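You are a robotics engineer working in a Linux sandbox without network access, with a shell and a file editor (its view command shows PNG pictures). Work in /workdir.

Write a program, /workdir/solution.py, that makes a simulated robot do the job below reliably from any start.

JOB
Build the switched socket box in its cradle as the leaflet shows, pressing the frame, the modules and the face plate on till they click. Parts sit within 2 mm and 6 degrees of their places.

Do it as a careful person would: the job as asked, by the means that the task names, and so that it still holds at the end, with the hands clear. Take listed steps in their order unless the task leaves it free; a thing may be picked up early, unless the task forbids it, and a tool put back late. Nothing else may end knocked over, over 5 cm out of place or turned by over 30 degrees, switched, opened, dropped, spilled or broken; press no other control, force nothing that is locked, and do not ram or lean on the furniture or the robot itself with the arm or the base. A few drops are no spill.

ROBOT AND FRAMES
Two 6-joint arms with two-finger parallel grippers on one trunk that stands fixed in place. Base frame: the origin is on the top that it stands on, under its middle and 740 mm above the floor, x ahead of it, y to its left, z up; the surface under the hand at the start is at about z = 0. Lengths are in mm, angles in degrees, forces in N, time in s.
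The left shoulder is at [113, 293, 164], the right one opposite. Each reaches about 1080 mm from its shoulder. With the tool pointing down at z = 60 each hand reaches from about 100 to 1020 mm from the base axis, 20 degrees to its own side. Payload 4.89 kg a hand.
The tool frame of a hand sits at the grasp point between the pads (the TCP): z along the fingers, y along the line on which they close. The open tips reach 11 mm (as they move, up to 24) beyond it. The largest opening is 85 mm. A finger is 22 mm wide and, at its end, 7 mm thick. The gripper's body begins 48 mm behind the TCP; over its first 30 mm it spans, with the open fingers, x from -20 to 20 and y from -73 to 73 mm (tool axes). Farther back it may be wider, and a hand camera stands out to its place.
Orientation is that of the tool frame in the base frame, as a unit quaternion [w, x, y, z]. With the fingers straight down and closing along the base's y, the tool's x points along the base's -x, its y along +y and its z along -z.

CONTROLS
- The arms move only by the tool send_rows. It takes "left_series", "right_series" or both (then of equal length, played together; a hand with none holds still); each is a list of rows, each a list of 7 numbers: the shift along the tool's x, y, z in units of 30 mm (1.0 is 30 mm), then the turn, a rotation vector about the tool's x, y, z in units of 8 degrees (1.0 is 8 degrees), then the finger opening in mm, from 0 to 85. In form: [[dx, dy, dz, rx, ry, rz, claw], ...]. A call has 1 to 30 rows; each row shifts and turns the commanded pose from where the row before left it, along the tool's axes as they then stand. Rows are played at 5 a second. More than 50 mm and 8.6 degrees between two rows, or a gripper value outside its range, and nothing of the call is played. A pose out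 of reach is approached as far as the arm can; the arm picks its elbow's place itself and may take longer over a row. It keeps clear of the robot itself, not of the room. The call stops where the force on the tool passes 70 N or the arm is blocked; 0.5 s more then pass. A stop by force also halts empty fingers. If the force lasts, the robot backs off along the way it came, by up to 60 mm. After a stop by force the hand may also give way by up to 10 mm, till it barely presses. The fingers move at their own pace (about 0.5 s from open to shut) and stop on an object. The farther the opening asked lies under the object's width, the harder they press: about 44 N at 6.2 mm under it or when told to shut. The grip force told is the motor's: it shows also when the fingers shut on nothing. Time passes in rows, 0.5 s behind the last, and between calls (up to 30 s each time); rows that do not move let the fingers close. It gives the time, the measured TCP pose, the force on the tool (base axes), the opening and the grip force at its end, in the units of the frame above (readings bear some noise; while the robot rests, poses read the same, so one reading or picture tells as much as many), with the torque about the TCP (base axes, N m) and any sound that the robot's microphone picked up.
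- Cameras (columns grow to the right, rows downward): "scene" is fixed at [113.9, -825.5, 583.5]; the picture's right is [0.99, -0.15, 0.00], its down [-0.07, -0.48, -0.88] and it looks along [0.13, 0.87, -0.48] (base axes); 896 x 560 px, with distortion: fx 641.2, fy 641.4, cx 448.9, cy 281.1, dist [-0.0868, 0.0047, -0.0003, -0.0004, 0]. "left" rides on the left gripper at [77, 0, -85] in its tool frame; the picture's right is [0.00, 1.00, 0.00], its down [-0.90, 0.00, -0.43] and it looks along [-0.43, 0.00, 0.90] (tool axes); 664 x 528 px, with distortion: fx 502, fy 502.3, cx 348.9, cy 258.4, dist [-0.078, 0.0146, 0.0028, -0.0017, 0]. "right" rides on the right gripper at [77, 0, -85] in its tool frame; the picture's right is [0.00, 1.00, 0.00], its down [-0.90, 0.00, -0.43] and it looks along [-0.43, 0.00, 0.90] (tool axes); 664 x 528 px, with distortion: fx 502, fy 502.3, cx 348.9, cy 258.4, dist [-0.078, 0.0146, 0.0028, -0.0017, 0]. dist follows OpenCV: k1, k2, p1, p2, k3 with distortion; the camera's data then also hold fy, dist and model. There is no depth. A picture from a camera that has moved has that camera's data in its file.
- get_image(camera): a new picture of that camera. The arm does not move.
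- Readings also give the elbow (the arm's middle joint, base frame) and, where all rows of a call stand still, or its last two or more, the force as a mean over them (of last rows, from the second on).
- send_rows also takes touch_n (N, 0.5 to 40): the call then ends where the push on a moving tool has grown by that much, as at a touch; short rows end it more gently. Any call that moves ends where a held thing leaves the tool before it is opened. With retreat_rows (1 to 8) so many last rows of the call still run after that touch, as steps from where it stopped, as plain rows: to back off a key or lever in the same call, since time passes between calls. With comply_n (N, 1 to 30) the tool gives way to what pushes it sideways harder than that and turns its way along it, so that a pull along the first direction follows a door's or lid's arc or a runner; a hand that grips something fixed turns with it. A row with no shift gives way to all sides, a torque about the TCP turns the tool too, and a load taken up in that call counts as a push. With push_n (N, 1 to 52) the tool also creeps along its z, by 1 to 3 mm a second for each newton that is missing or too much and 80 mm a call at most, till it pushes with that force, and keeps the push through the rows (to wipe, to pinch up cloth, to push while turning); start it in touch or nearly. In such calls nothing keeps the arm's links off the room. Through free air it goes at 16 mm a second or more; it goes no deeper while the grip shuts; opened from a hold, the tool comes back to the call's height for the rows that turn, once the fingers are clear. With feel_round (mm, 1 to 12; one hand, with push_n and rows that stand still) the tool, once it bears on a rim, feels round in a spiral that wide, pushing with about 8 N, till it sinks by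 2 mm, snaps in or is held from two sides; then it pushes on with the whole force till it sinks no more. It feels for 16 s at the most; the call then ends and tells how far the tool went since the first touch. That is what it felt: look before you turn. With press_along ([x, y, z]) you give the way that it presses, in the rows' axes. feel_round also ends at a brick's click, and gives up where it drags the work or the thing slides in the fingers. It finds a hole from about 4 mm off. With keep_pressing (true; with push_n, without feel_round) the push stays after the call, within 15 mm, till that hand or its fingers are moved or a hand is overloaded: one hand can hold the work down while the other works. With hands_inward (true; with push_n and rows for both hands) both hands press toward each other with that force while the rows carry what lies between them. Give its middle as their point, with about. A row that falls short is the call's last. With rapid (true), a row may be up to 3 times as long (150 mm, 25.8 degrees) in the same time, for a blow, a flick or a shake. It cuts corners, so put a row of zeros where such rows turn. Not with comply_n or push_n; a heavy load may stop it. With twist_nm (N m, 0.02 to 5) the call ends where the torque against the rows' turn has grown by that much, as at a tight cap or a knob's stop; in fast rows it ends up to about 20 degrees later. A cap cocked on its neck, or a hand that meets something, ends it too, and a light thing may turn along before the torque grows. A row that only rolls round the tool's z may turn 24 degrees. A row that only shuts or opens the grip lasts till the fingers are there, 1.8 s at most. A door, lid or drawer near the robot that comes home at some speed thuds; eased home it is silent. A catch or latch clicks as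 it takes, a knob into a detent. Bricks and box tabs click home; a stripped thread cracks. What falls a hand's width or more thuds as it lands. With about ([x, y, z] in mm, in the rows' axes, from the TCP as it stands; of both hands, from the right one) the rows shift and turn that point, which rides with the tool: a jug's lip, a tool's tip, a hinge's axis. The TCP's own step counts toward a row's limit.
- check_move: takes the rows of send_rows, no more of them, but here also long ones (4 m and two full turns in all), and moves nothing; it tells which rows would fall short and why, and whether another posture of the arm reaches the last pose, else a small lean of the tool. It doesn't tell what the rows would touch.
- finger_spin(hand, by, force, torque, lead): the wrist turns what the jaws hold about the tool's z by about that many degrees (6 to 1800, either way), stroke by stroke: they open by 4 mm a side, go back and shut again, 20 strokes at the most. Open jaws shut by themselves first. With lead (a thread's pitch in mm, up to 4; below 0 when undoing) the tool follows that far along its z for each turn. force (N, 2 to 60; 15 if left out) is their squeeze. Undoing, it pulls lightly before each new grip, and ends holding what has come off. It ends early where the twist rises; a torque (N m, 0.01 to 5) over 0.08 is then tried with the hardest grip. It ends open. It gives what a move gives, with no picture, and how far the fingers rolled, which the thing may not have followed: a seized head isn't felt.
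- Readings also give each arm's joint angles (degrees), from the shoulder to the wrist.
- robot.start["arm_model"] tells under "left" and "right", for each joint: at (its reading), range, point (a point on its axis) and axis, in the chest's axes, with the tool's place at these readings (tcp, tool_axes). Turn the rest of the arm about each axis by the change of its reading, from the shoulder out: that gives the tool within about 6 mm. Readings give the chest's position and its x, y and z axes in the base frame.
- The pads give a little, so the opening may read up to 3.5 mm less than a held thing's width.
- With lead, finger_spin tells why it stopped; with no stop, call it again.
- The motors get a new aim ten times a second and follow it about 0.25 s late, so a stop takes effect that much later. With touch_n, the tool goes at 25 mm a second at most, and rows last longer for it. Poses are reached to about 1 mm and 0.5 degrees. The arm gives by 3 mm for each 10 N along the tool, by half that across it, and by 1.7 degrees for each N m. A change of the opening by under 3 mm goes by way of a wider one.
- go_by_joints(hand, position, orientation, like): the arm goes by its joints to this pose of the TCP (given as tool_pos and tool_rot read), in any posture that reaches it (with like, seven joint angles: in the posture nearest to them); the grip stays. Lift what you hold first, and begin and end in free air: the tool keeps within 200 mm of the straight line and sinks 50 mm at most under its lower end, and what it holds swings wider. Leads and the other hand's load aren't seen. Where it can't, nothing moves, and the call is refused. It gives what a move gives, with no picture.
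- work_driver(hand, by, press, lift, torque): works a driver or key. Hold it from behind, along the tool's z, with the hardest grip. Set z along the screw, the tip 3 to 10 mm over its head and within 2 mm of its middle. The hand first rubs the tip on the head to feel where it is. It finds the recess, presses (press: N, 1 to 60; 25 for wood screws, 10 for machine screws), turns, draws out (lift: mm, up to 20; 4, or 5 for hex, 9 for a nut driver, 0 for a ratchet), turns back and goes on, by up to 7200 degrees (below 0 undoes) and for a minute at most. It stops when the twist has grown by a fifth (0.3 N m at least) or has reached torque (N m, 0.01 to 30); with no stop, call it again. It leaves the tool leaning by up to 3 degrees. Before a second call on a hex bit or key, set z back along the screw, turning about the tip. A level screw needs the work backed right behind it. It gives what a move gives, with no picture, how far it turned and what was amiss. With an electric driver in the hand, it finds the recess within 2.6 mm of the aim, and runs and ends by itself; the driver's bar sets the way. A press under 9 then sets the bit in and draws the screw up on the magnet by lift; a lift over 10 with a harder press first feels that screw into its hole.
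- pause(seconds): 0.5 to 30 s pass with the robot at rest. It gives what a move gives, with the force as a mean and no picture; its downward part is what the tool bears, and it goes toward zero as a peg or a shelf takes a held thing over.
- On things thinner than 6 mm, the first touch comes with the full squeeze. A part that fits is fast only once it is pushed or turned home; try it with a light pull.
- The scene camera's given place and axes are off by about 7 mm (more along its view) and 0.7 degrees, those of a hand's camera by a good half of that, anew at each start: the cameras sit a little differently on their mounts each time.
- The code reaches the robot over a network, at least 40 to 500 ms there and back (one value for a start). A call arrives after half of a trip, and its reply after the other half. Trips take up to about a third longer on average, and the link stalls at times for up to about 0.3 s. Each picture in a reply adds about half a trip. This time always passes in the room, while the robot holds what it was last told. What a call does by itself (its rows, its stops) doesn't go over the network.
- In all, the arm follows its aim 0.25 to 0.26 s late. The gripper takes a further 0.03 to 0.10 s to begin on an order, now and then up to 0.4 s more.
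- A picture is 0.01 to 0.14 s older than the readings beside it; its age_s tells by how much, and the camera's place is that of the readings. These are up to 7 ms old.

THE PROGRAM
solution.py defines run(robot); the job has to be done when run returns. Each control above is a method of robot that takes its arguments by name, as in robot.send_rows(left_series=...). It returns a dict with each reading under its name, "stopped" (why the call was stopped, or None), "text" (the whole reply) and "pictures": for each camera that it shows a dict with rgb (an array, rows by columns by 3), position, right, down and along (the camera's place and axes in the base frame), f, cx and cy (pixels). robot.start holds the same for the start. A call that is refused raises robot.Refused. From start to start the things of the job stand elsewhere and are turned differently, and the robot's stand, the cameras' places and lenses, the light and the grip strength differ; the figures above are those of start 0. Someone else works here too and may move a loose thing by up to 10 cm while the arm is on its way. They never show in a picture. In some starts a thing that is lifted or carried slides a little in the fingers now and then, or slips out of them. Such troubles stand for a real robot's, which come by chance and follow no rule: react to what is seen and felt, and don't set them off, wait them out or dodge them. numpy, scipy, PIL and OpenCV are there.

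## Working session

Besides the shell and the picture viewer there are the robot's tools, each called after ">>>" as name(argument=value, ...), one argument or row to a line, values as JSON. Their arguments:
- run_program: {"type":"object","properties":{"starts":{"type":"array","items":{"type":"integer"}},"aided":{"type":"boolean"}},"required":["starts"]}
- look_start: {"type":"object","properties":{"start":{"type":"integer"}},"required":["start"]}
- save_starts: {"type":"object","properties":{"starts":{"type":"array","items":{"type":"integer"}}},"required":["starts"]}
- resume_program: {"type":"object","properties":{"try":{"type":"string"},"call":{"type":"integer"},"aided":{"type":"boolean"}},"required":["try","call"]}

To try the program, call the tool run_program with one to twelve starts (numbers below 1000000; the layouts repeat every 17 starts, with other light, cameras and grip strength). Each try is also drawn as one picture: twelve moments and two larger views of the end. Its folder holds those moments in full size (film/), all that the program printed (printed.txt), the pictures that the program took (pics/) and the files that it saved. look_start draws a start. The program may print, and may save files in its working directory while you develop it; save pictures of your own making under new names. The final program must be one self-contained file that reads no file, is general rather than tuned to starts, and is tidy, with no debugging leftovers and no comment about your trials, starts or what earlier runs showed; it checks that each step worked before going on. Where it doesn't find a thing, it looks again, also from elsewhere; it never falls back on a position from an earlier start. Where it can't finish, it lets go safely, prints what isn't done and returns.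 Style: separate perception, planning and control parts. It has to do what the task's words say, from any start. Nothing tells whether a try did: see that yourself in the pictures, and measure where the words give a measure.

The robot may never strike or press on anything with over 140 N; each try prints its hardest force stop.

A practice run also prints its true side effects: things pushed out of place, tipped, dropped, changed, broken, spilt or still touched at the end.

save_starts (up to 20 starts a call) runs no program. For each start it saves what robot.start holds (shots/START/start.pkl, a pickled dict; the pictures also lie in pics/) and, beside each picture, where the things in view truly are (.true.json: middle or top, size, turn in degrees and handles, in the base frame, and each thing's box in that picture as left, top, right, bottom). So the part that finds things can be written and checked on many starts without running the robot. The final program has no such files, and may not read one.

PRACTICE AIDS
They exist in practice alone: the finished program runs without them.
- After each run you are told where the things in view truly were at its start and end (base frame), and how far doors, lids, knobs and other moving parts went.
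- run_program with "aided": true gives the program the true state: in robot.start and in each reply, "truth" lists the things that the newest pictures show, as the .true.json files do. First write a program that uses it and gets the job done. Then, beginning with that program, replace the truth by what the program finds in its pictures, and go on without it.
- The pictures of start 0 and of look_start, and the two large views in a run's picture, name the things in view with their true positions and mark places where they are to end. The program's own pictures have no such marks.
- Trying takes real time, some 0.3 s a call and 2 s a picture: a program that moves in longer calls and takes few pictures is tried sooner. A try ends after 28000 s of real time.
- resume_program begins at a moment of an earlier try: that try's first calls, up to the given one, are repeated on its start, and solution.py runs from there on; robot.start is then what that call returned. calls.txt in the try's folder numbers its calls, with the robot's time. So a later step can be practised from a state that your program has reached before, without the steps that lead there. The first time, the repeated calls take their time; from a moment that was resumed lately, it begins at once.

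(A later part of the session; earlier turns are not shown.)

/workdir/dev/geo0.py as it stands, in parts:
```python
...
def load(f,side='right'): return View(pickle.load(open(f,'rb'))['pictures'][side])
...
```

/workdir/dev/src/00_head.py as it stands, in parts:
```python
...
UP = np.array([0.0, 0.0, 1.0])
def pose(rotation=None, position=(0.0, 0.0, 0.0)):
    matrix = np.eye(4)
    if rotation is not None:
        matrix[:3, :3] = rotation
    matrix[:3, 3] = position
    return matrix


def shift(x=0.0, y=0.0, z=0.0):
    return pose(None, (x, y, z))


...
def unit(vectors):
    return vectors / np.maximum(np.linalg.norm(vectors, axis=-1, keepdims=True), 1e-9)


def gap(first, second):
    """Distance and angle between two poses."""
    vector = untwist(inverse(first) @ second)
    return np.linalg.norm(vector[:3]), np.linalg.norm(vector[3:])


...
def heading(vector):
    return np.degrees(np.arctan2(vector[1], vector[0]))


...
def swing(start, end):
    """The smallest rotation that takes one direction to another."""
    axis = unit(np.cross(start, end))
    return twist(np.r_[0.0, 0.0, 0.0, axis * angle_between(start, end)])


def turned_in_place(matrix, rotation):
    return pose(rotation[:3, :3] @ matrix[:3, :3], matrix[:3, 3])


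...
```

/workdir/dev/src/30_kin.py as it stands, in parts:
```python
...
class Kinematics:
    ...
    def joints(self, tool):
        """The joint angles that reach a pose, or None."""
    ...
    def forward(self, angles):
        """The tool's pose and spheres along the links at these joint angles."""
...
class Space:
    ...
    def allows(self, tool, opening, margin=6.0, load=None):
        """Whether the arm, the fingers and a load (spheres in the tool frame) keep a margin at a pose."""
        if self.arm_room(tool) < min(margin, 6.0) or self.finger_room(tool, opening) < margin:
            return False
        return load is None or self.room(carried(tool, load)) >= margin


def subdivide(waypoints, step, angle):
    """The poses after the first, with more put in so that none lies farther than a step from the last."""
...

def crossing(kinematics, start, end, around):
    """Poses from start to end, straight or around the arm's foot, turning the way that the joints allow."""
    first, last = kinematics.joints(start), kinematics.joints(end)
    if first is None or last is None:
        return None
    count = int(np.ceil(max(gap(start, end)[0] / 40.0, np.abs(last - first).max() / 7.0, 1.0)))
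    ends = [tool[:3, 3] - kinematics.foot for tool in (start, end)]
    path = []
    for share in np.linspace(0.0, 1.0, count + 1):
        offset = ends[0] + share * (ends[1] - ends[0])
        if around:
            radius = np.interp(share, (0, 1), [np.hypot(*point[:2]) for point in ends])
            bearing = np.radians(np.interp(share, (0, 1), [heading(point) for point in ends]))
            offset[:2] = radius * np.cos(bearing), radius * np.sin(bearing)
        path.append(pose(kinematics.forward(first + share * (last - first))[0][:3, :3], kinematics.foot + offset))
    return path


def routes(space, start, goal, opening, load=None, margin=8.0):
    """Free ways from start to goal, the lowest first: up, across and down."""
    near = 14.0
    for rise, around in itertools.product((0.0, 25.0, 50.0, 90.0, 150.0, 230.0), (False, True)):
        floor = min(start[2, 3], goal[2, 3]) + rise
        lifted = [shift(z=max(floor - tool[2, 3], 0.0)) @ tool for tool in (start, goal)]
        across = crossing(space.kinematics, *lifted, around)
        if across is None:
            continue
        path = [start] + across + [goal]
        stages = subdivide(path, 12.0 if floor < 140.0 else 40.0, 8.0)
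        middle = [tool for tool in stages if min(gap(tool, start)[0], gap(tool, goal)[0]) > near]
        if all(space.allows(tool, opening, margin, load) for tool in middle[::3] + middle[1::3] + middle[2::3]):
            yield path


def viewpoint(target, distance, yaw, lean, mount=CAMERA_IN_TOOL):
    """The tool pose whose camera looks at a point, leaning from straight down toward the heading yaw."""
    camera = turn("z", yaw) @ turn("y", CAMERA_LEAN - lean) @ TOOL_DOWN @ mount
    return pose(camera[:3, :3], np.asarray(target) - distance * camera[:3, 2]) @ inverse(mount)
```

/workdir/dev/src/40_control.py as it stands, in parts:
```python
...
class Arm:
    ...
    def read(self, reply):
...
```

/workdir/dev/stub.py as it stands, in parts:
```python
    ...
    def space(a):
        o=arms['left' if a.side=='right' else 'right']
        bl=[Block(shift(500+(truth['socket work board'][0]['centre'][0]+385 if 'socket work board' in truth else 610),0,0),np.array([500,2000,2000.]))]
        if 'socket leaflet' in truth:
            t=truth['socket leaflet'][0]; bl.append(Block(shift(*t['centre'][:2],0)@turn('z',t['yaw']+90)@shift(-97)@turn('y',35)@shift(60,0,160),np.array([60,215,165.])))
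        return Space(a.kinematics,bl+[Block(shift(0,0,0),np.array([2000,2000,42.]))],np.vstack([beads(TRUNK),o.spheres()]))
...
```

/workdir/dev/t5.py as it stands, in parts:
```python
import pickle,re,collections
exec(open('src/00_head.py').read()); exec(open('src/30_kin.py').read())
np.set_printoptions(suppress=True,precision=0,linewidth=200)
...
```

```bash
cd /workdir; cat dev/src/40_control.py dev/stub.py; cat dev/geo0.py dev/cal0.py
```

```text
# ======================================================================================
# Control
# ======================================================================================

class Setback(Exception):
    """A step that went wrong and may be tried again."""


class Arm:
    """One arm: keeps track of its aim and its readings, moves it and takes its pictures."""

    def __init__(self, robot, side):
        self.robot, self.side = robot, side
        self.kinematics = Kinematics(robot.start["arm_model"][side], np.array(robot.start["chest position"]))
        self.sounds = []
        self.read(robot.start)
        self.aim = self.tool
        self.claw = 85.0
        self.camera_fix = np.eye(4)
        self.calibrated = False
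        self.mounts = [untwist(inverse(CAMERA_IN_TOOL) @ inverse(self.tool) @ stated_pose(robot.start["pictures"][side]))]

    def read(self, reply):
        w, x, y, z = reply[self.side + "_tool_rot"]
        self.tool = pose(Rotation.from_quat((x, y, z, w)).as_matrix(), reply[self.side + "_tool_pos"])
        self.opening = reply[self.side + "_opening"]
        self.grip_force = reply[self.side + "_grasp_force"]
        self.force = np.array(reply.get(self.side + "_mean force", reply[self.side + "_contact_force"]))
        self.stopped = reply["stopped"]
        self.sounds += [line for line in reply["text"].splitlines() if line.startswith(("sound", "heard"))]
        self.reply = reply

    @property
    def mount(self):
        """The camera's calibrated pose in the tool frame."""
        return CAMERA_IN_TOOL @ twist(np.mean(self.mounts, axis=0)) @ self.camera_fix

    def spheres(self):
        angles = self.kinematics.joints(self.tool)
        if angles is None:
            joints = self.reply[self.side + "_joint angles"]
            angles = np.array(joints[:2] + joints[3:])
        return np.vstack([self.kinematics.forward(angles)[1], hand_spheres(self.tool, 85.0)[::4]])

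    def rows(self, path):
        steps = [untwist(inverse(start) @ end) for start, end in zip([self.aim] + path, path)]
        return [[*map(float, step[:3] / 30.0), *map(float, step[3:] / 8.0), float(self.claw)] for step in steps]

    def follow(self, waypoints, step=45.0, rest=1, **options):
        """Moves through the waypoints and rests some rows; tells whether the last one was reached."""
        path = subdivide([self.aim] + list(waypoints), step, 8.0)
        path += [(path or [self.aim])[-1]] * max(rest, 0 if path else 1)
        for first in range(0, len(path), 30):
            stretch = path[first:first + 30]
            self.read(self.robot.send_rows(**{self.side + "_series": self.rows(stretch)}, **options))
            distance, angle = gap(self.tool, stretch[-1])
            if self.stopped:
                self.aim = min(subdivide([self.aim] + stretch, 0.25, 0.5) + [self.aim], key=lambda aim: sum(gap(aim, self.tool)))
                if gap(self.aim, self.tool)[0] > 4.0:
                    self.aim = self.tool
                return False
            if (distance > 8.0 or angle > 3.0) and np.linalg.norm(self.force) < 10.0:
                self.aim = self.tool
                return False
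            self.aim = stretch[-1]
        return True

    def reaches(self, waypoints):
        """Asks the robot whether it can go through the waypoints."""
        path = subdivide([self.aim] + list(waypoints), 200.0, 30.0)
        if not path:
            return True
        if len(path) > 30:
            path = [path[i] for i in np.linspace(0, len(path) - 1, 30).round().astype(int)]
        return "fall short" not in self.robot.check_move(**{self.side + "_series": self.rows(path)})["text"]

    def set_claw(self, opening):
        self.claw = float(np.clip(opening, 0.0, 85.0))
        self.follow([], rest=2)

    def look(self):
        picture = self.robot.get_image(camera=self.side)["pictures"][self.side]
        self.mounts.append(untwist(inverse(CAMERA_IN_TOOL) @ inverse(self.tool) @ stated_pose(picture)))
        return View(picture, self.camera_fix, self.tool, self.opening)

import pickle
def stated_pose(p):
    u,_,v=np.linalg.svd(np.array([p['right'],p['down'],p['along']]).T); return pose(u@v,p['position'])
def View(*a): return a
def run(robot):
    arms={s:Arm(robot,s) for s in ('left','right')}
    data=[]; truth={}
    def note(o):
        for t in o.get('truth',[]):
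            k=t['name']; L=truth.setdefault(k,[])
            if not any(np.linalg.norm(np.subtract(u['centre'],t['centre']))<5 for u in L): L.append(t)
    note(robot.start)
    def space(a):
        o=arms['left' if a.side=='right' else 'right']
        bl=[Block(shift(500+(truth['socket work board'][0]['centre'][0]+385 if 'socket work board' in truth else 610),0,0),np.array([500,2000,2000.]))]
        if 'socket leaflet' in truth:
            t=truth['socket leaflet'][0]; bl.append(Block(shift(*t['centre'][:2],0)@turn('z',t['yaw']+90)@shift(-97)@turn('y',35)@shift(60,0,160),np.array([60,215,165.])))
        return Space(a.kinematics,bl+[Block(shift(0,0,0),np.array([2000,2000,42.]))],np.vstack([beads(TRUNK),o.spheres()]))
    def go(a,goal):
        sp=space(a)
        if not sp.allows(goal,85): return False
        for path in routes(sp,a.aim,goal,85):
            if a.reaches(path):
                ok=a.follow(path)
                if not ok: print('short',a.side,a.stopped,a.tool[:3,3],goal[:3,3])
                return ok
            return False; print('check says no',a.side,np.round(goal[:3,3]),robot.check_move(**{a.side+'_series':a.rows(subdivide([a.aim]+path,200,30)[-30:])})['text'] if 0 else '')
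        print('no route',a.side,np.round(goal[:3,3])); return False
    def snap(a,tag):
        o=robot.get_image(camera=a.side); note(o)
        data.append(dict(tag=tag,side=a.side,pic=o['pictures'][a.side],truth=o['truth'],tool=a.tool,opening=a.opening,joints=a.reply[a.side+'_joint angles']))
        data[-1]['pic']={k:v for k,v in data[-1]['pic'].items()}
    def park(a):
        print('park',go(a,a.kinematics.forward(np.array([-120,-5,90,85,90,-30.]))[0]),robot.start['clock'],a.reply['clock'])
    for a in arms.values(): a.follow([shift(z=380-a.aim[2,3])@a.aim,shift(x=min(0,420-a.aim[0,3]),z=380-a.aim[2,3])@a.aim])
    done=[]
    park(arms['left'])
    for side,sg in (('right',1),('left',-1)):
        a=arms[side]
        for y in (-170,0,170,260):
            if go(a,viewpoint((235,sg*(y+59)-20,0),424,90*sg,8)): snap(a,'survey')
            else: print('survey failed',side,y)
        sh=np.array(truth['socket back shell'][0]['centre'])
        for d,yaw,lean in ((200,90*sg,25),(180,90*sg,45),(200,0,25),(200,0,0),(200,170*sg,25),(200,-70*sg,25)):
            if go(a,viewpoint(sh,d,yaw,lean)): snap(a,'shell')
            else: print('calib failed',side,yaw,lean)
        for k in list(truth):
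            if not any(w in k for w in ('module','cord','terminal','frame','plate')): continue
            for t in list(truth[k]):
                c=np.array(t['centre'])
                if any(t is u for u in done) or (side=='right' and c[1]<sh[1]): continue
                n=0; yaws=np.random.RandomState(int(abs(c[0]*c[1]))).uniform(-180,180,30); last=None
                for yaw,lean in itertools.product(yaws,(25,45)):
                    if last is not None and abs(wrap(yaw-last))<60: continue
                    if go(a,viewpoint(c,200 if t['size'][0]>100 else 175,yaw,lean)): snap(a,k); n+=1; last=yaw
                    if n==2: break
                if n: done.append(t)
                if n<2: print('views',side,k,c,n)
        if side=='right': park(a)
    pickle.dump(data,open('data.pkl','wb'))
import numpy as np, cv2, pickle
from scipy.spatial import ConvexHull
from scipy.spatial.transform import Rotation as Rot
from scipy.optimize import least_squares
def T(R=np.eye(3),p=(0,0,0)):
    M=np.eye(4); M[:3,:3]=R; M[:3,3]=p; return M
def Rz(a): return Rot.from_euler('z',a,degrees=True).as_matrix()
def ex(v): return T(Rot.from_rotvec(np.radians(v[3:6])).as_matrix(),v[:3])
def ap(M,P): return P@M[:3,:3].T+M[:3,3]
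inv=np.linalg.inv
class View:
    def __init__(s,pic):
        s.rgb=pic['rgb']; R=np.array([pic['right'],pic['down'],pic['along']]).T
        u,_,v=np.linalg.svd(R); s.T=T(u@v,pic['position'])
        s.f=np.array([pic['f'],pic['fy']]); s.c=np.array([pic['cx'],pic['cy']]); s.d=np.array(pic['dist'])
        s.img=cv2.GaussianBlur(s.rgb.astype(np.float32),(0,0),0.6)
    def proj(s,P):
        x=P[...,0]/P[...,2]; y=P[...,1]/P[...,2]; r=x*x+y*y; k1,k2,p1,p2,k3=s.d
        g=1+r*(k1+r*(k2+r*k3))
        return np.stack([x*g+2*p1*x*y+p2*(r+2*x*x),y*g+p1*(r+2*y*y)+2*p2*x*y],-1)*s.f+s.c
    def rays(s,uv):
        K=np.array([[s.f[0],0,s.c[0]],[0,s.f[1],s.c[1]],[0,0,1]])
        xy=cv2.undistortPoints(np.asarray(uv,float).reshape(-1,1,2),K,s.d).reshape(-1,2)
        return np.c_[xy,np.ones(len(xy))]
def load(f,side='right'): return View(pickle.load(open(f,'rb'))['pictures'][side])
def ortho(v,Tc,M,z,ext,res,axes=(0,1,2)):
    # rectified picture of plane (object frame M)
    xs=np.arange(ext[0],ext[1],1/res); ys=np.arange(ext[3],ext[2],-1/res)
    X,Y=np.meshgrid(xs,ys); P=np.zeros(X.shape+(3,)); P[...,axes[0]]=X;P[...,axes[1]]=Y;P[...,axes[2]]=z
    uv=v.proj(ap(inv(Tc)@M,P)).astype(np.float32)
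    im=cv2.remap(v.rgb,uv[...,0],uv[...,1],cv2.INTER_CUBIC)
    for x in range(int(np.ceil(ext[0])),int(ext[1])):
        c=int(round((x-ext[0])*res)); L=14 if x%10==0 else 9 if x%5==0 else 4
        cv2.line(im,(c,0),(c,L),(255,255,0))
        if x%10==0: cv2.putText(im,str(x),(c-8,28),0,.4,(255,255,0)); im[30::6,c]=(255,0,255)
    for y in range(int(np.ceil(ext[2])),int(ext[3])):
        c=int(round((ext[3]-y)*res)); L=14 if y%10==0 else 9 if y%5==0 else 4
        cv2.line(im,(0,c),(L,c),(255,255,0))
        if y%10==0 and c<im.shape[0]: cv2.putText(im,str(y),(16,c+4),0,.4,(255,255,0)); im[c,40::6]=(255,0,255)
    return im
def sample(img,uv):
    uv=uv.astype(np.float32); return cv2.remap(img,uv[...,0],uv[...,1],cv2.INTER_LINEAR,borderMode=cv2.BORDER_REPLICATE)
def find_edges(v,uv,n,rng,pol=None):
    t=np.arange(-rng-1,rng+1.01,.25); tg=np.c_[-n[:,1],n[:,0]]
    pr=sum(sample(v.img,uv[:,None]+n[:,None]*t[None,:,None]+tg[:,None]*k) for k in (-1,0,1))/3
    d=pr[:,4:]-pr[:,:-4]; g=np.linalg.norm(d,axis=2) if pol is None else np.maximum(d.mean(2)*pol[:,None]*1.7,0); t=t[2:-2]
    k=np.argmax((g*np.exp(-.5*(t/rng)**2))[:,1:-1],1)+1; i=np.arange(len(k))
    for _ in range(3):
        k=np.clip(k+(g[i,k+1]>g[i,k])-(g[i,k-1]>g[i,k]).astype(int),1,len(t)-2)
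    a,b,c=g[i,k-1],g[i,k],g[i,k+1]
    off=t[k]+.25*np.clip(.5*(a-c)/np.minimum(a-2*b+c,-1e-6),-1,1)
    return off,b
from geo0 import *
import glob,sys; np.set_printoptions(suppress=True,linewidth=200)
fs=sorted(glob.glob('../runs/003_start0/box*.pkl')); V=[load(f) for f in fs]
# top rim lines: outer, inner
def pts(par):
    a,b,w,h=par
    P=[];D=[];I=[]
    for s in (-1,1):
        for x in np.r_[np.linspace(-56,-42,6),np.linspace(-15,15,10),np.linspace(42,56,6)]:
            for o in (0,w): P.append([x,s*(b-o),h]);D.append([1,0,0]);I.append([0,-s*(1 if o==0 else -1),0])
        for y in np.r_[np.linspace(-26,-15,6),np.linspace(15,26,6)]:
            for o in (0,w): P.append([s*(a-o),y,h]);D.append([0,1,0]);I.append([-s*(1 if o==0 else -1),0,0])
    return np.array(P),np.array(D,float),np.array(I,float)
x=np.array([0,0,0,0,0,0, 285,75,-90, 60,30,2.4,30.])
def model(x,v):
    P,D,I=pts(x[9:13]); M=inv(v.T@ex(x[:6]))@T(Rz(x[8]),[x[6],x[7],9])
    uv=v.proj(ap(M,P)); d=v.proj(ap(M,P+D*.1))-uv; d/=np.linalg.norm(d,axis=1)[:,None]
    n=np.c_[-d[:,1],d[:,0]]; n*=np.sign(((v.proj(ap(M,P+I*.1))-uv)*n).sum(1))[:,None]
    return uv,n
for rng in (16,10,6,5,4,3,2,2,1.5):
    obs=[]
    for v in V:
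        uv,n=model(x,v); off,g=find_edges(v,uv,n,rng,np.ones(len(n))); obs.append((uv+n*off[:,None],n,np.clip(g/30,0,1)))
    def res(x): return np.concatenate([((model(x,v)[0]-q)*n).sum(1)*w for v,(q,n,w) in zip(V,obs)]+[(x[9:12]-[60,30,2.4])*(100 if rng>3 else .001)])
    r=least_squares(res,x,loss='cauchy',f_scale=rng/5); x=r.x
    print(np.round(x,2),np.median(abs(r.fun)))
print([round(float(np.median(abs(a))),2) for a in r.fun[:-3].reshape(len(V),-1)])
np.save('cal0.npy',x)
M=T(Rz(x[8]),[x[6],x[7],9])
v=load('../runs/003_start0/box_190_0_0.pkl'); a=ortho(v,v.T@ex(x[:6]),M,x[12],(-70,70,-38,38),11)
v=load('../runs/003_start0/box_180_0_50.pkl'); b=ortho(v,v.T@ex(x[:6]),M,-30,(-70,70,-3,35),11,(0,2,1))
cv2.imwrite('/tmp/a.png',np.vstack([a,b])[...,::-1])
```

View /workdir/start0/pics/000_scene.png

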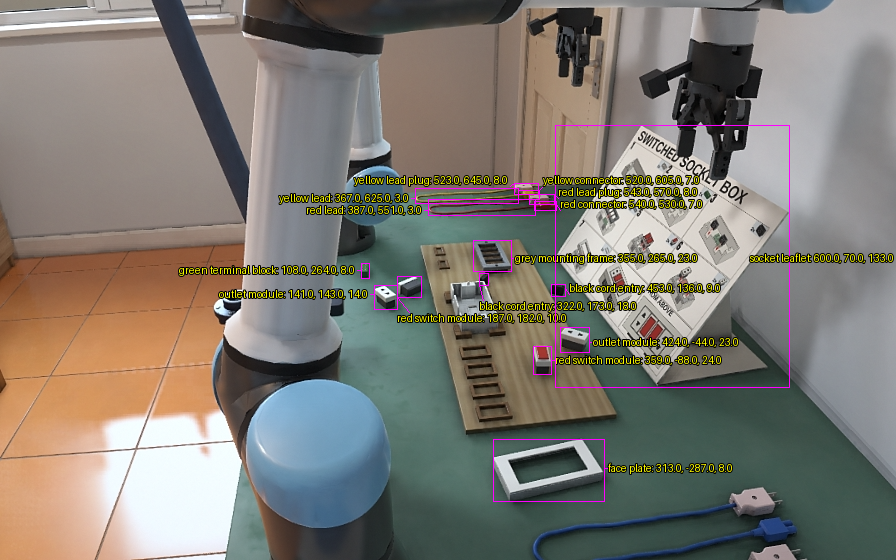

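```bash
cd /workdir; cat dev/mont.py; python3 -c "
import pickle,glob,collections
for f in sorted(glob.glob('runs/00[79]*/data.pkl')):
    d=pickle.load(open(f,'rb')); print(f,len(d),dict(collections.Counter((x['side'][0]+':'+x['tag'][:14]) for x in d)))
d=pickle.load(open('runs/009_start18/data.pkl','rb'))
for t in d[1]['truth']: print(t)
print({k:v for k,v in d[0]['pic'].items() if k!='rgb'})
"; ls runs/003_start0/*.pkl runs/004_start5/*.pkl runs/005_start5/*.pkl
```

```text
import sys,glob
from PIL import Image, ImageDraw
def mont(files,out,crop=None,cols=4,scale=1,rot=True):
    ims=[]
    for f in files:
        im=Image.open(f).convert('RGB')
        if crop: im=im.crop(crop)
        if rot: im=im.rotate(180)
        im=im.resize((int(im.width*scale),int(im.height*scale)),Image.LANCZOS)
        ImageDraw.Draw(im).text((2,2),f.split('/')[-1][:-4],fill=(255,255,0)); ims.append(im)
    w,h=ims[0].size
    W=Image.new('RGB',(w*cols,h*((len(ims)+cols-1)//cols)))
    for k,im in enumerate(ims): W.paste(im,(k%cols*w,k//cols*h))
    W.save(out)
runs/007_start17/data.pkl 36 {'r:survey': 3, 'r:shell': 6, 'r:black cord ent': 4, 'r:grey mounting ': 2, 'r:outlet module': 2, 'r:red switch mod': 2, 'r:green terminal': 2, 'l:survey': 3, 'l:shell': 6, 'l:outlet module': 2, 'l:red switch mod': 2, 'l:face plate': 2}
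runs/007_start27/data.pkl 31 {'r:survey': 3, 'r:shell': 6, 'r:green terminal': 2, 'r:red switch mod': 4, 'r:grey mounting ': 2, 'l:survey': 2, 'l:shell': 6, 'l:green terminal': 2, 'l:outlet module': 2, 'l:face plate': 2}
runs/009_start18/data.pkl 18 {'r:survey': 3, 'r:shell': 6, 'r:green terminal': 2, 'r:black cord ent': 2, 'r:grey mounting ': 2, 'r:outlet module': 2, 'l:survey': 1}
runs/009_start21/data.pkl 27 {'r:survey': 3, 'r:shell': 6, 'r:black cord ent': 2, 'r:grey mounting ': 2, 'r:outlet module': 4, 'r:red switch mod': 2, 'l:survey': 2, 'l:shell': 2, 'l:green terminal': 2, 'l:black cord ent': 2}
runs/009_start23/data.pkl 36 {'r:survey': 3, 'r:shell': 6, 'r:green terminal': 2, 'r:grey mounting ': 2, 'r:outlet module': 2, 'l:survey': 3, 'l:shell': 6, 'l:black cord ent': 4, 'l:outlet module': 2, 'l:red switch mod': 4, 'l:face plate': 2}
runs/009_start26/data.pkl 36 {'r:survey': 3, 'r:shell': 6, 'r:black cord ent': 4, 'r:grey mounting ': 2, 'r:outlet module': 2, 'l:survey': 3, 'l:shell': 6, 'l:green terminal': 2, 'l:red switch mod': 4, 'l:outlet module': 2, 'l:face plate': 2}
runs/009_start28/data.pkl 17 {'r:survey': 3, 'r:shell': 6, 'r:black cord ent': 2, 'r:grey mounting ': 2, 'r:red switch mod': 2, 'r:outlet module': 2}
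runs/009_start29/data.pkl 35 {'r:survey': 2, 'r:shell': 6, 'r:green terminal': 2, 'r:black cord ent': 4, 'r:grey mounting ': 2, 'r:outlet module': 4, 'l:survey': 3, 'l:shell': 6, 'l:red switch mod': 4, 'l:face plate': 2}
runs/009_start32/data.pkl 36 {'r:survey': 3, 'r:shell': 6, 'r:green terminal': 2, 'r:black cord ent': 4, 'r:grey mounting ': 2, 'r:outlet module': 2, 'r:red switch mod': 2, 'l:survey': 3, 'l:shell': 6, 'l:outlet module': 2, 'l:red switch mod': 2, 'l:face plate': 2}
runs/009_start33/data.pkl 15 {'r:survey': 2, 'r:shell': 6, 'r:black cord ent': 2, 'r:grey mounting ': 2, 'r:red switch mod': 2, 'l:outlet module': 1}
runs/009_start44/data.pkl 21 {'r:survey': 3, 'r:shell': 6, 'r:green terminal': 2, 'r:black cord ent': 2, 'r:grey mounting ': 2, 'r:red switch mod': 4, 'l:red switch mod': 2}
{'name': 'green terminal block', 'centre': [281.0, 332.0, 8.0], 'size': [34.0, 14.0, 15.0], 'yaw': -19.0, 'tilt': 180, 'foot_top_z': [0.0, 15.0]}
{'name': 'black cord entry', 'centre': [159.0, 228.0, 4.0], 'size': [22.0, 9.0, 18.0], 'yaw': 95.0, 'tilt': 90, 'foot_top_z': [0.0, 9.0]}
{'name': 'black cord entry', 'centre': [289.0, -41.0, 18.0], 'size': [22.0, 9.0, 18.0], 'yaw': -141.0, 'tilt': 0, 'foot_top_z': [9.0, 27.0]}
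{'name': 'grey mounting frame', 'centre': [305.0, 215.0, 23.0], 'size': [113.0, 53.0, 7.0], 'yaw': -90.0, 'tilt': 0, 'foot_top_z': [19.0, 26.0]}
{'name': 'outlet module', 'centre': [379.0, 73.0, 23.0], 'size': [21.0, 40.0, 27.0], 'yaw': 68.0, 'tilt': 0, 'foot_top_z': [9.0, 36.0]}
{'name': 'red switch module', 'centre': [384.0, -294.0, 15.0], 'size': [21.0, 40.0, 30.0], 'yaw': 93.0, 'tilt': 0, 'foot_top_z': [0.0, 30.0]}
{'name': 'outlet module', 'centre': [368.0, -36.0, 23.0], 'size': [21.0, 40.0, 27.0], 'yaw': -177.0, 'tilt': 0, 'foot_top_z': [9.0, 36.0]}
{'name': 'face plate', 'centre': [343.0, -173.0, 17.0], 'size': [120.0, 60.0, 15.0], 'yaw': -68.0, 'tilt': 0, 'foot_top_z': [9.0, 24.0]}
{'name': 'socket back shell', 'centre': [235.0, 25.0, 27.0], 'size': [120.0, 60.0, 36.0], 'yaw': -90.0, 'tilt': 0, 'foot_top_z': [9.0, 46.0]}
{'name': 'socket work board', 'centre': [280.0, 25.0, 10.0], 'size': [560.0, 210.0, 19.0], 'yaw': -90.0, 'tilt': 0, 'foot_top_z': [0.0, 19.0]}
{'name': 'socket leaflet', 'centre': [537.0, -38.0, 133.0], 'size': [420.0, 193.0, 265.0], 'yaw': -90.0, 'tilt': 0, 'foot_top_z': [0.0, 265.0]}
{'position': array([ 234.4, -190.9,  420.5]), 'right': array([-1.    , -0.0017, -0.002 ]), 'down': array([-0.0021,  0.9902,  0.1391]), 'along': array([ 0.0017,  0.1391, -0.9902]), 'f': 502.0, 'cx': 348.9, 'cy': 258.4, 'fy': 502.3, 'dist': array([-0.078 ,  0.0146,  0.0028, -0.0017,  0.    ]), 'model': 'radial', 'age_s': 0.05}
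runs/003_start0/box_180_0_50.pkl
runs/003_start0/box_190_0_0.pkl
runs/003_start0/box_190_0_25.pkl
runs/003_start0/box_200_-45_25.pkl
runs/003_start0/box_200_-90_25.pkl
runs/003_start0/box_200_-90_45.pkl
runs/003_start0/box_200_150_25.pkl
runs/003_start0/box_200_45_45.pkl
runs/003_start0/box_200_90_0.pkl
runs/003_start0/box_200_90_25.pkl
runs/003_start0/box_300_0_10.pkl
runs/003_start0/cord_150_-129_25.pkl
runs/003_start0/cord_150_-39_25.pkl
runs/003_start0/cord_150_-39_55.pkl
runs/003_start0/cord_150_0_0.pkl
runs/003_start0/cord_150_141_50.pkl
runs/003_start0/cord_150_51_45.pkl
runs/003_start0/frame_170_0_0.pkl
runs/003_start0/frame_170_0_55.pkl
runs/003_start0/frame_170_90_25.pkl
runs/003_start0/frame_170_90_50.pkl
runs/003_start0/out_150_-38_55.pkl
runs/003_start0/out_150_52_0.pkl
runs/003_start0/out_150_52_55.pkl
runs/003_start0/plate_180_-83_50.pkl
runs/003_start0/plate_180_7_0.pkl
runs/003_start0/plate_180_7_50.pkl
runs/003_start0/side_150_-56_45.pkl
runs/003_start0/side_150_124_50.pkl
runs/003_start0/side_150_34_0.pkl
runs/003_start0/side_150_34_40.pkl
runs/003_start0/sw_150_-99_45.pkl
runs/003_start0/sw_150_-9_0.pkl
runs/003_start0/sw_150_-9_55.pkl
runs/003_start0/sw_150_81_55.pkl
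runs/003_start0/term_150_0_0.pkl
runs/003_start0/term_150_175_45.pkl
runs/003_start0/term_150_85_25.pkl
runs/003_start0/term_150_85_50.pkl
runs/004_start5/box_180_0_50.pkl
runs/004_start5/box_190_0_0.pkl
runs/004_start5/box_190_0_25.pkl
runs/004_start5/box_200_-90_25.pkl
runs/004_start5/box_200_150_25.pkl
runs/004_start5/box_200_45_45.pkl
runs/004_start5/box_200_90_25.pkl
runs/004_start5/fing0.pkl
runs/004_start5/fing20.pkl
runs/004_start5/fing40.pkl
runs/004_start5/fing60.pkl
runs/004_start5/fing85.pkl
runs/004_start5/fing9.pkl
runs/004_start5/plate_190_57_0.pkl
runs/004_start5/plate_190_57_45.pkl
runs/004_start5/plate_h.pkl
runs/004_start5/plate_inhand.pkl
runs/004_start5/term_150_-14_0.pkl
runs/004_start5/term_150_-14_50.pkl
runs/004_start5/term_150_166_45.pkl
runs/004_start5/term_150_30_40.pkl
runs/004_start5/term_150_76_45.pkl
runs/004_start5/under-60_70.pkl
runs/004_start5/under-90_55.pkl
runs/004_start5/under-90_75.pkl
runs/005_start5/log.pkl
runs/005_start5/plate_h.pkl
runs/005_start5/plate_inhand.pkl
runs/005_start5/under60_75.pkl
runs/005_start5/under90_60.pkl
runs/005_start5/under90_80.pkl
```

```bash
cd /workdir/dev; cat > show1.py <<'E'
import pickle,cv2,numpy as np
def L(f): 
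    p=pickle.load(open(f,'rb'))['pictures']; return list(p.values())[0]['rgb'] if len(p)==1 else p['right']['rgb']
def crop(im,w,h,s): 
    c=im[258-h//2:258+h//2,349-w//2:349+w//2]; return cv2.resize(c,None,fx=s,fy=s,interpolation=cv2.INTER_CUBIC)[::-1,::-1]
R='../runs/003_start0/'
fs=['box_190_0_0','box_180_0_50','box_200_90_25','frame_170_0_0','frame_170_0_55','box_200_-90_45']
ims=[crop(L(R+f+'.pkl'),420,300,1.4) for f in fs]
cv2.imwrite('/tmp/a.png',np.vstack([np.hstack(ims[:3]),np.hstack(ims[3:])])[...,::-1])
fs=['cord_150_-129_25','cord_150_-39_25','cord_150_-39_55','cord_150_0_0','cord_150_51_45','out_150_-38_55','out_150_52_0','out_150_52_55','side_150_-56_45','side_150_124_50','side_150_34_0','side_150_34_40','sw_150_-99_45','sw_150_-9_0','sw_150_-9_55']
ims=[crop(L(R+f+'.pkl'),170,170,2) for f in fs]
ims+=[crop(L('../runs/004_start5/'+f+'.pkl'),170,170,2) for f in ['term_150_-14_0','term_150_-14_50','term_150_166_45','term_150_30_40','term_150_76_45']]
cv2.imwrite('/tmp/b.png',np.vstack([np.hstack(ims[i:i+5]) for i in range(0,20,5)])[...,::-1])
E
python3 show1.py
```

```text
(no output)
```

View /tmp/a.png

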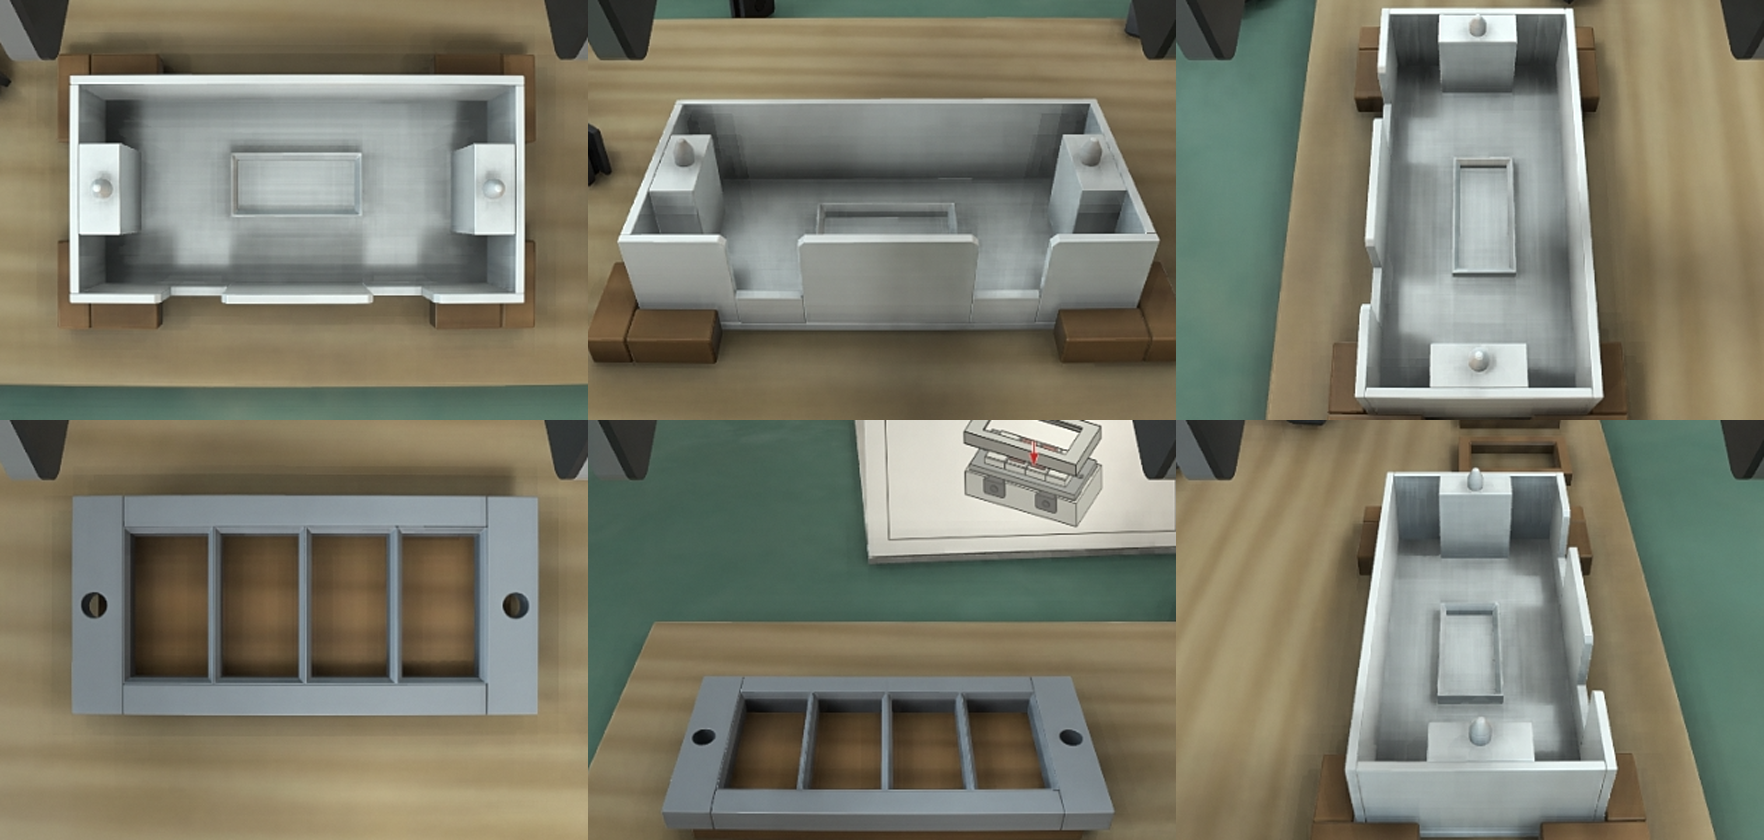

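View /tmp/b.png

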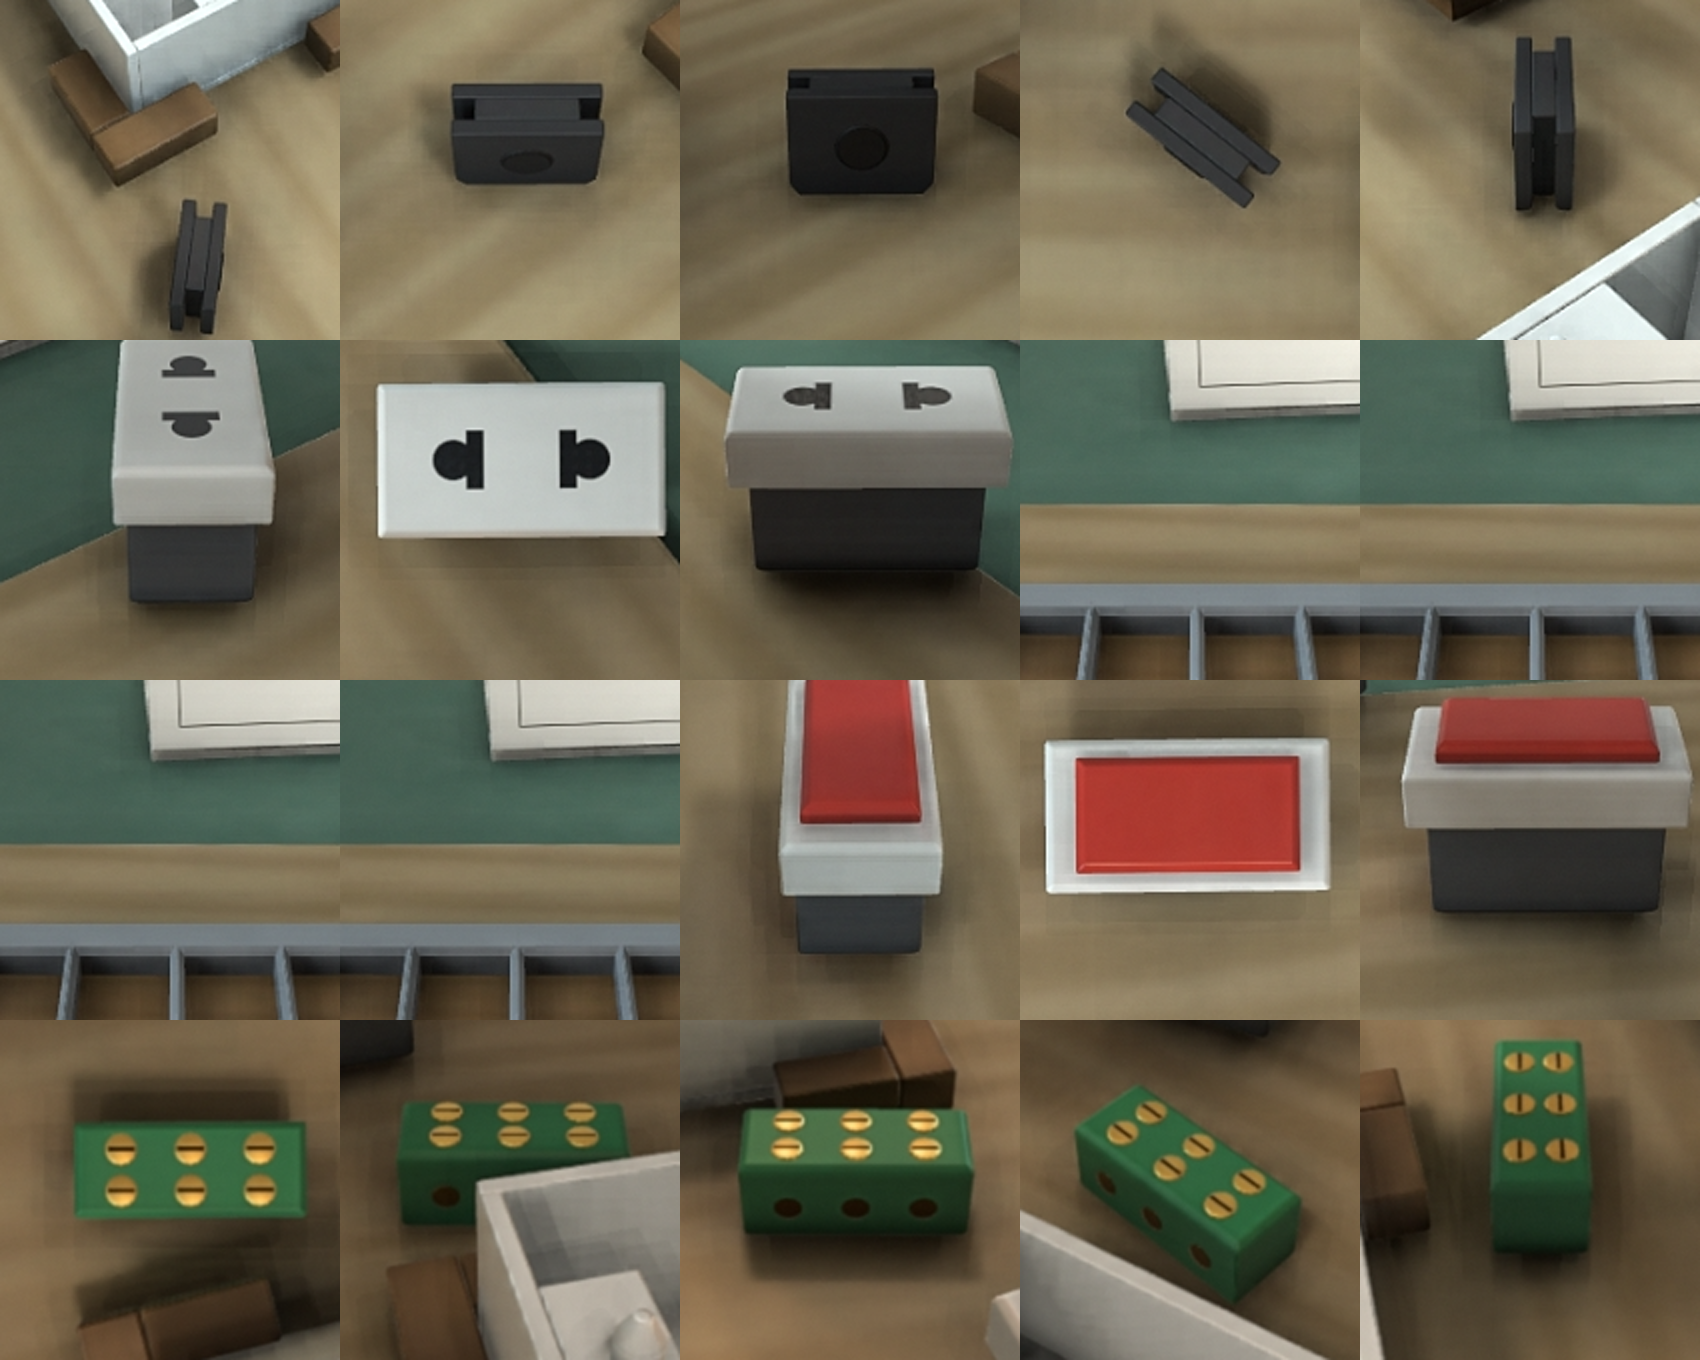

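```bash
cd /workdir/dev; python3 - <<'E'
import re
s=open('src/30_kin.py').read()
i=s.index('def crossing'); j=s.index('def viewpoint')
s=s[:i]+'''def crossing(kinematics, start, end, around):
    """Poses from start to end, straight or around the arm's foot, turning the way that the joints allow."""
    first, last = kinematics.joints(start), kinematics.joints(end)
    if first is None or last is None:
        return None
    count = int(np.ceil(max(gap(start, end)[0] / 40.0, np.abs(last - first).max() / 7.0, 1.0)))
    ends = [tool[:3, 3] - kinematics.foot for tool in (start, end)]
    path = []
    for share in np.linspace(0.0, 1.0, count + 1):
        offset = ends[0] + share * (ends[1] - ends[0])
        if around:
            radius = np.interp(share, (0, 1), [np.hypot(*point[:2]) for point in ends])
            bearing = np.radians(np.interp(share, (0, 1), [heading(point) for point in ends]))
            offset[:2] = radius * np.cos(bearing), radius * np.sin(bearing)
        path.append(pose(kinematics.forward(first + share * (last - first))[0][:3, :3], kinematics.foot + offset))
    return path


def drawn_in(kinematics, tool):
    """The pose at the same height and bearing, close to the arm's foot, with the fingers straight down."""
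    offset = (tool[:3, 3] - kinematics.foot) * (1.0, 1.0, 0.0)
    upright = turned_in_place(tool, swing(tool[:3, 2], -UP))
    return shift(*(unit(offset) * 330.0 - offset)) @ upright


def routes(space, start, goal, opening, load=None, margin=8.0):
    """Free ways from start to goal, the lowest first: up, across and down."""
    kinematics = space.kinematics

    def free(path):
        stages = subdivide(path, 12.0 if min(tool[2, 3] for tool in path) < 140.0 else 30.0, 8.0)
        middle = [tool for tool in stages if min(gap(tool, start)[0], gap(tool, goal)[0]) > 14.0]
        return all(space.allows(tool, opening, margin, load) for i in (3, 1, 2, 0) for tool in middle[i::4])

    low = min(start[2, 3], goal[2, 3])
    for inward, rise, around in itertools.product((False, True), (0.0, 25.0, 50.0, 90.0, 150.0, 230.0), (False, True)):
        lifted = [shift(z=max(low + rise - tool[2, 3], 0.0)) @ tool for tool in (start, goal)]
        ends = [drawn_in(kinematics, tool) for tool in lifted] if inward else lifted
        across = crossing(kinematics, *ends, around)
        if across is not None:
            stretches = [across, [start, lifted[0], ends[0]], [ends[1], lifted[1], goal]]
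            if all(free(stretch) for stretch in stretches):
                yield stretches[1] + across + stretches[2]


'''+s[j:]
open('src/30_kin.py','w').write(s)
s=open('src/40_control.py').read()
s=s.replace("(distance > 8.0 or angle > 3.0)","(distance > 14.0 or angle > 4.0)")
open('src/40_control.py','w').write(s)
E
cat > tk2.py <<'E'
import pickle,time
exec(open('src/00_head.py').read()+open('src/30_kin.py').read())
import json,glob
for n in range(17):
    st=pickle.load(open(f'../shots/{n}/start.pkl','rb'))
    tr=json.load(open(glob.glob(f'../shots/{n}/pics/*scene.true.json')[0]))
    tr=tr if isinstance(tr,list) else tr[list(tr)[0]]
    if n in (2,3,7,8,13,14):
        print(n,[(t['name'].split()[-2][:4]+t['name'].split()[-1][:3],*[int(v) for v in t['centre']],int(t['yaw']),t['tilt']) for t in tr if any(w in t['name'] for w in ('module','cord','terminal','plate','shell'))])
E
python3 tk2.py
```

```text
Traceback (most recent call last):
  File "/workdir/dev/tk2.py", line 9, in <module>
    print(n,[(t['name'].split()[-2][:4]+t['name'].split()[-1][:3],*[int(v) for v in t['centre']],int(t['yaw']),t['tilt']) for t in tr if any(w in t['name'] for w in ('module','cord','terminal','plate','shell'))])
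                                                                                                                                   ^^
TypeError: 'float' object is not iterable
```

```bash
cd /workdir/dev; python3 -c "
import json;d=json.load(open('../shots/2/pics/000_scene.true.json'));print({k:(v if k!='things' else v[:1]) for k,v in d.items()})"; grep -n "sound\|heard" -r ../runs/*/calls.txt | head -3; ls ../runs/005_start5
```

```text
{'time_s': 0.0, 'things': [{'name': 'green terminal block', 'centre': [365.0, 289.0, 8.0], 'size': [34.0, 14.0, 15.0], 'yaw': 4.0, 'tilt': 0, 'foot_top_z': [0.0, 15.0], 'box': [359, 152, 372, 167]}]}
calls.txt
film
film.png
log.pkl
pics
plate_h.pkl
plate_h.png
plate_inhand.pkl
plate_inhand.png
printed.txt
solution.py
under60_75.pkl
under60_75.png
under90_60.pkl
under90_60.png
under90_80.pkl
under90_80.png
```

```bash
cd /workdir/dev; sed -i "s/tr=tr if isinstance(tr,list) else tr\[list(tr)\[0\]\]/tr=tr['things']/" tk2.py; sed -i "s/    if n in (2,3,7,8,13,14):/    if 1:/" tk2.py; python3 tk2.py | sed "s/'//g;s/, /,/g"
```

```text
0 [(termblo,108,264,8,-95,0),(cordent,322,173,18,-129,0),(cordent,453,136,9,-30,0),(outlmod,141,143,14,-153,0),(switmod,359,-88,24,-9,0),(switmod,187,182,10,-56,84),(outlmod,424,-44,23,52,0),(facepla,313,-287,8,7,0)]
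1 [(termblo,281,332,8,-19,180),(cordent,289,-41,18,-141,0),(outlmod,379,73,23,68,0),(switmod,384,-294,15,93,0),(switmod,194,-322,15,-151,0),(outlmod,368,-36,23,-177,0),(facepla,343,-173,17,-68,0)]
2 [(termblo,365,289,8,4,0),(cordent,368,-154,18,-170,0),(cordent,189,169,9,-126,0),(outlmod,141,-261,14,39,0),(switmod,263,-399,15,-63,0),(switmod,195,37,15,8,0),(outlmod,410,-72,23,23,0),(facepla,355,-287,17,-90,0)]
3 [(termblo,191,-159,8,47,0),(cordent,359,-37,18,-82,0),(cordent,191,94,9,-73,0),(switmod,423,-50,24,121,0),(switmod,325,-169,24,-163,0),(outlmod,432,-161,23,48,0),(facepla,415,-262,17,92,0),(backshe,285,-75,27,-90,0)]
4 [(termblo,131,-157,8,-93,0),(cordent,307,348,9,134,0),(cordent,187,-45,9,-67,0),(outlmod,119,90,14,27,0),(switmod,468,52,10,-52,84),(switmod,426,9,24,178,0),(outlmod,360,55,23,-74,0),(facepla,383,-136,17,45,0),(backshe,285,25,27,-90,0)]
5 [(termblo,344,123,17,76,0),(cordent,393,9,18,-67,0),(cordent,164,76,9,119,0),(outlmod,206,-114,14,45,0),(switmod,332,-110,24,-19,0),(switmod,394,149,24,-173,0),(outlmod,145,-73,14,-11,0),(facepla,211,-297,8,-123,0),(backshe,285,75,27,-90,0)]
6 [(termblo,412,64,17,-35,0),(cordent,389,-225,18,46,0),(cordent,337,-205,18,179,0),(outlmod,278,22,23,17,0),(switmod,466,-234,10,159,84),(outlmod,202,-307,14,-87,0),(facepla,380,-419,15,73,7),(backshe,285,-125,27,-90,0)]
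7 [(termblo,207,17,8,-79,0),(cordent,126,213,9,101,0),(cordent,152,172,9,-133,0),(outlmod,425,-134,23,-179,0),(switmod,304,-201,24,166,0),(switmod,431,-25,24,179,0),(outlmod,132,-103,14,139,0),(facepla,410,66,17,-34,0),(backshe,285,75,27,-90,0)]
8 [(termblo,449,60,8,-92,0),(cordent,196,171,9,12,0),(cordent,226,-56,18,25,0),(outlmod,465,-6,14,-97,0),(switmod,393,26,24,134,0),(switmod,348,-343,15,-135,0),(outlmod,422,-240,23,-150,0),(facepla,420,-139,17,-16,0)]
9 [(termblo,202,-134,8,159,0),(cordent,407,49,18,15,0),(cordent,332,287,9,133,0),(outlmod,192,185,10,136,84),(switmod,345,-341,15,-175,0),(switmod,240,-338,15,-31,0),(outlmod,189,-274,14,161,0),(facepla,400,-241,17,-152,0),(backshe,285,-25,27,-90,0)]
10 [(termblo,354,94,7,-110,90),(cordent,21,-112,9,152,0),(outlmod,0,-220,14,94,0),(switmod,131,94,24,-161,0),(switmod,296,19,24,170,0),(outlmod,327,-162,23,89,0),(facepla,299,-243,17,28,0)]
11 [(termblo,394,13,13,-130,25),(cordent,320,20,18,109,0),(switmod,373,79,24,-103,0),(switmod,270,-275,15,91,0),(outlmod,300,91,23,-14,0),(facepla,337,-131,17,78,0)]
12 [(cordent,363,46,18,94,0),(cordent,292,193,18,-11,0),(outlmod,225,19,23,-142,0),(switmod,142,-241,10,179,84),(switmod,312,-97,24,119,0),(outlmod,419,-64,10,25,84),(facepla,290,-322,17,93,0),(backshe,235,-75,27,-90,0)]
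13 [(termblo,369,4,17,-103,0),(cordent,306,235,9,-17,0),(cordent,184,-53,9,153,0),(outlmod,430,-296,23,123,0),(switmod,318,-393,15,134,0),(facepla,393,-153,17,102,0)]
14 [(termblo,324,-218,17,-11,0),(cordent,193,250,9,-139,0),(cordent,205,336,9,-7,0),(outlmod,206,-320,14,138,0),(switmod,197,-190,15,-134,0),(switmod,374,-153,24,-88,0),(outlmod,313,-293,23,132,0),(facepla,386,-298,17,90,0),(backshe,285,-25,27,-90,0)]
15 [(termblo,247,226,17,-179,0),(cordent,376,164,18,-28,0),(outlmod,400,41,18,-104,19),(switmod,75,-127,15,47,0),(switmod,311,55,24,95,0),(outlmod,228,-367,14,60,0),(facepla,374,-63,17,-112,0),(backshe,235,25,27,-90,0)]
16 [(termblo,137,-214,8,-160,0),(cordent,282,154,18,158,0),(cordent,139,-130,9,-4,0),(outlmod,372,-220,23,-65,0),(switmod,329,-46,24,-26,0),(switmod,339,-141,24,-112,0),(outlmod,404,-142,14,-151,0),(facepla,346,-408,16,-59,7)]
```

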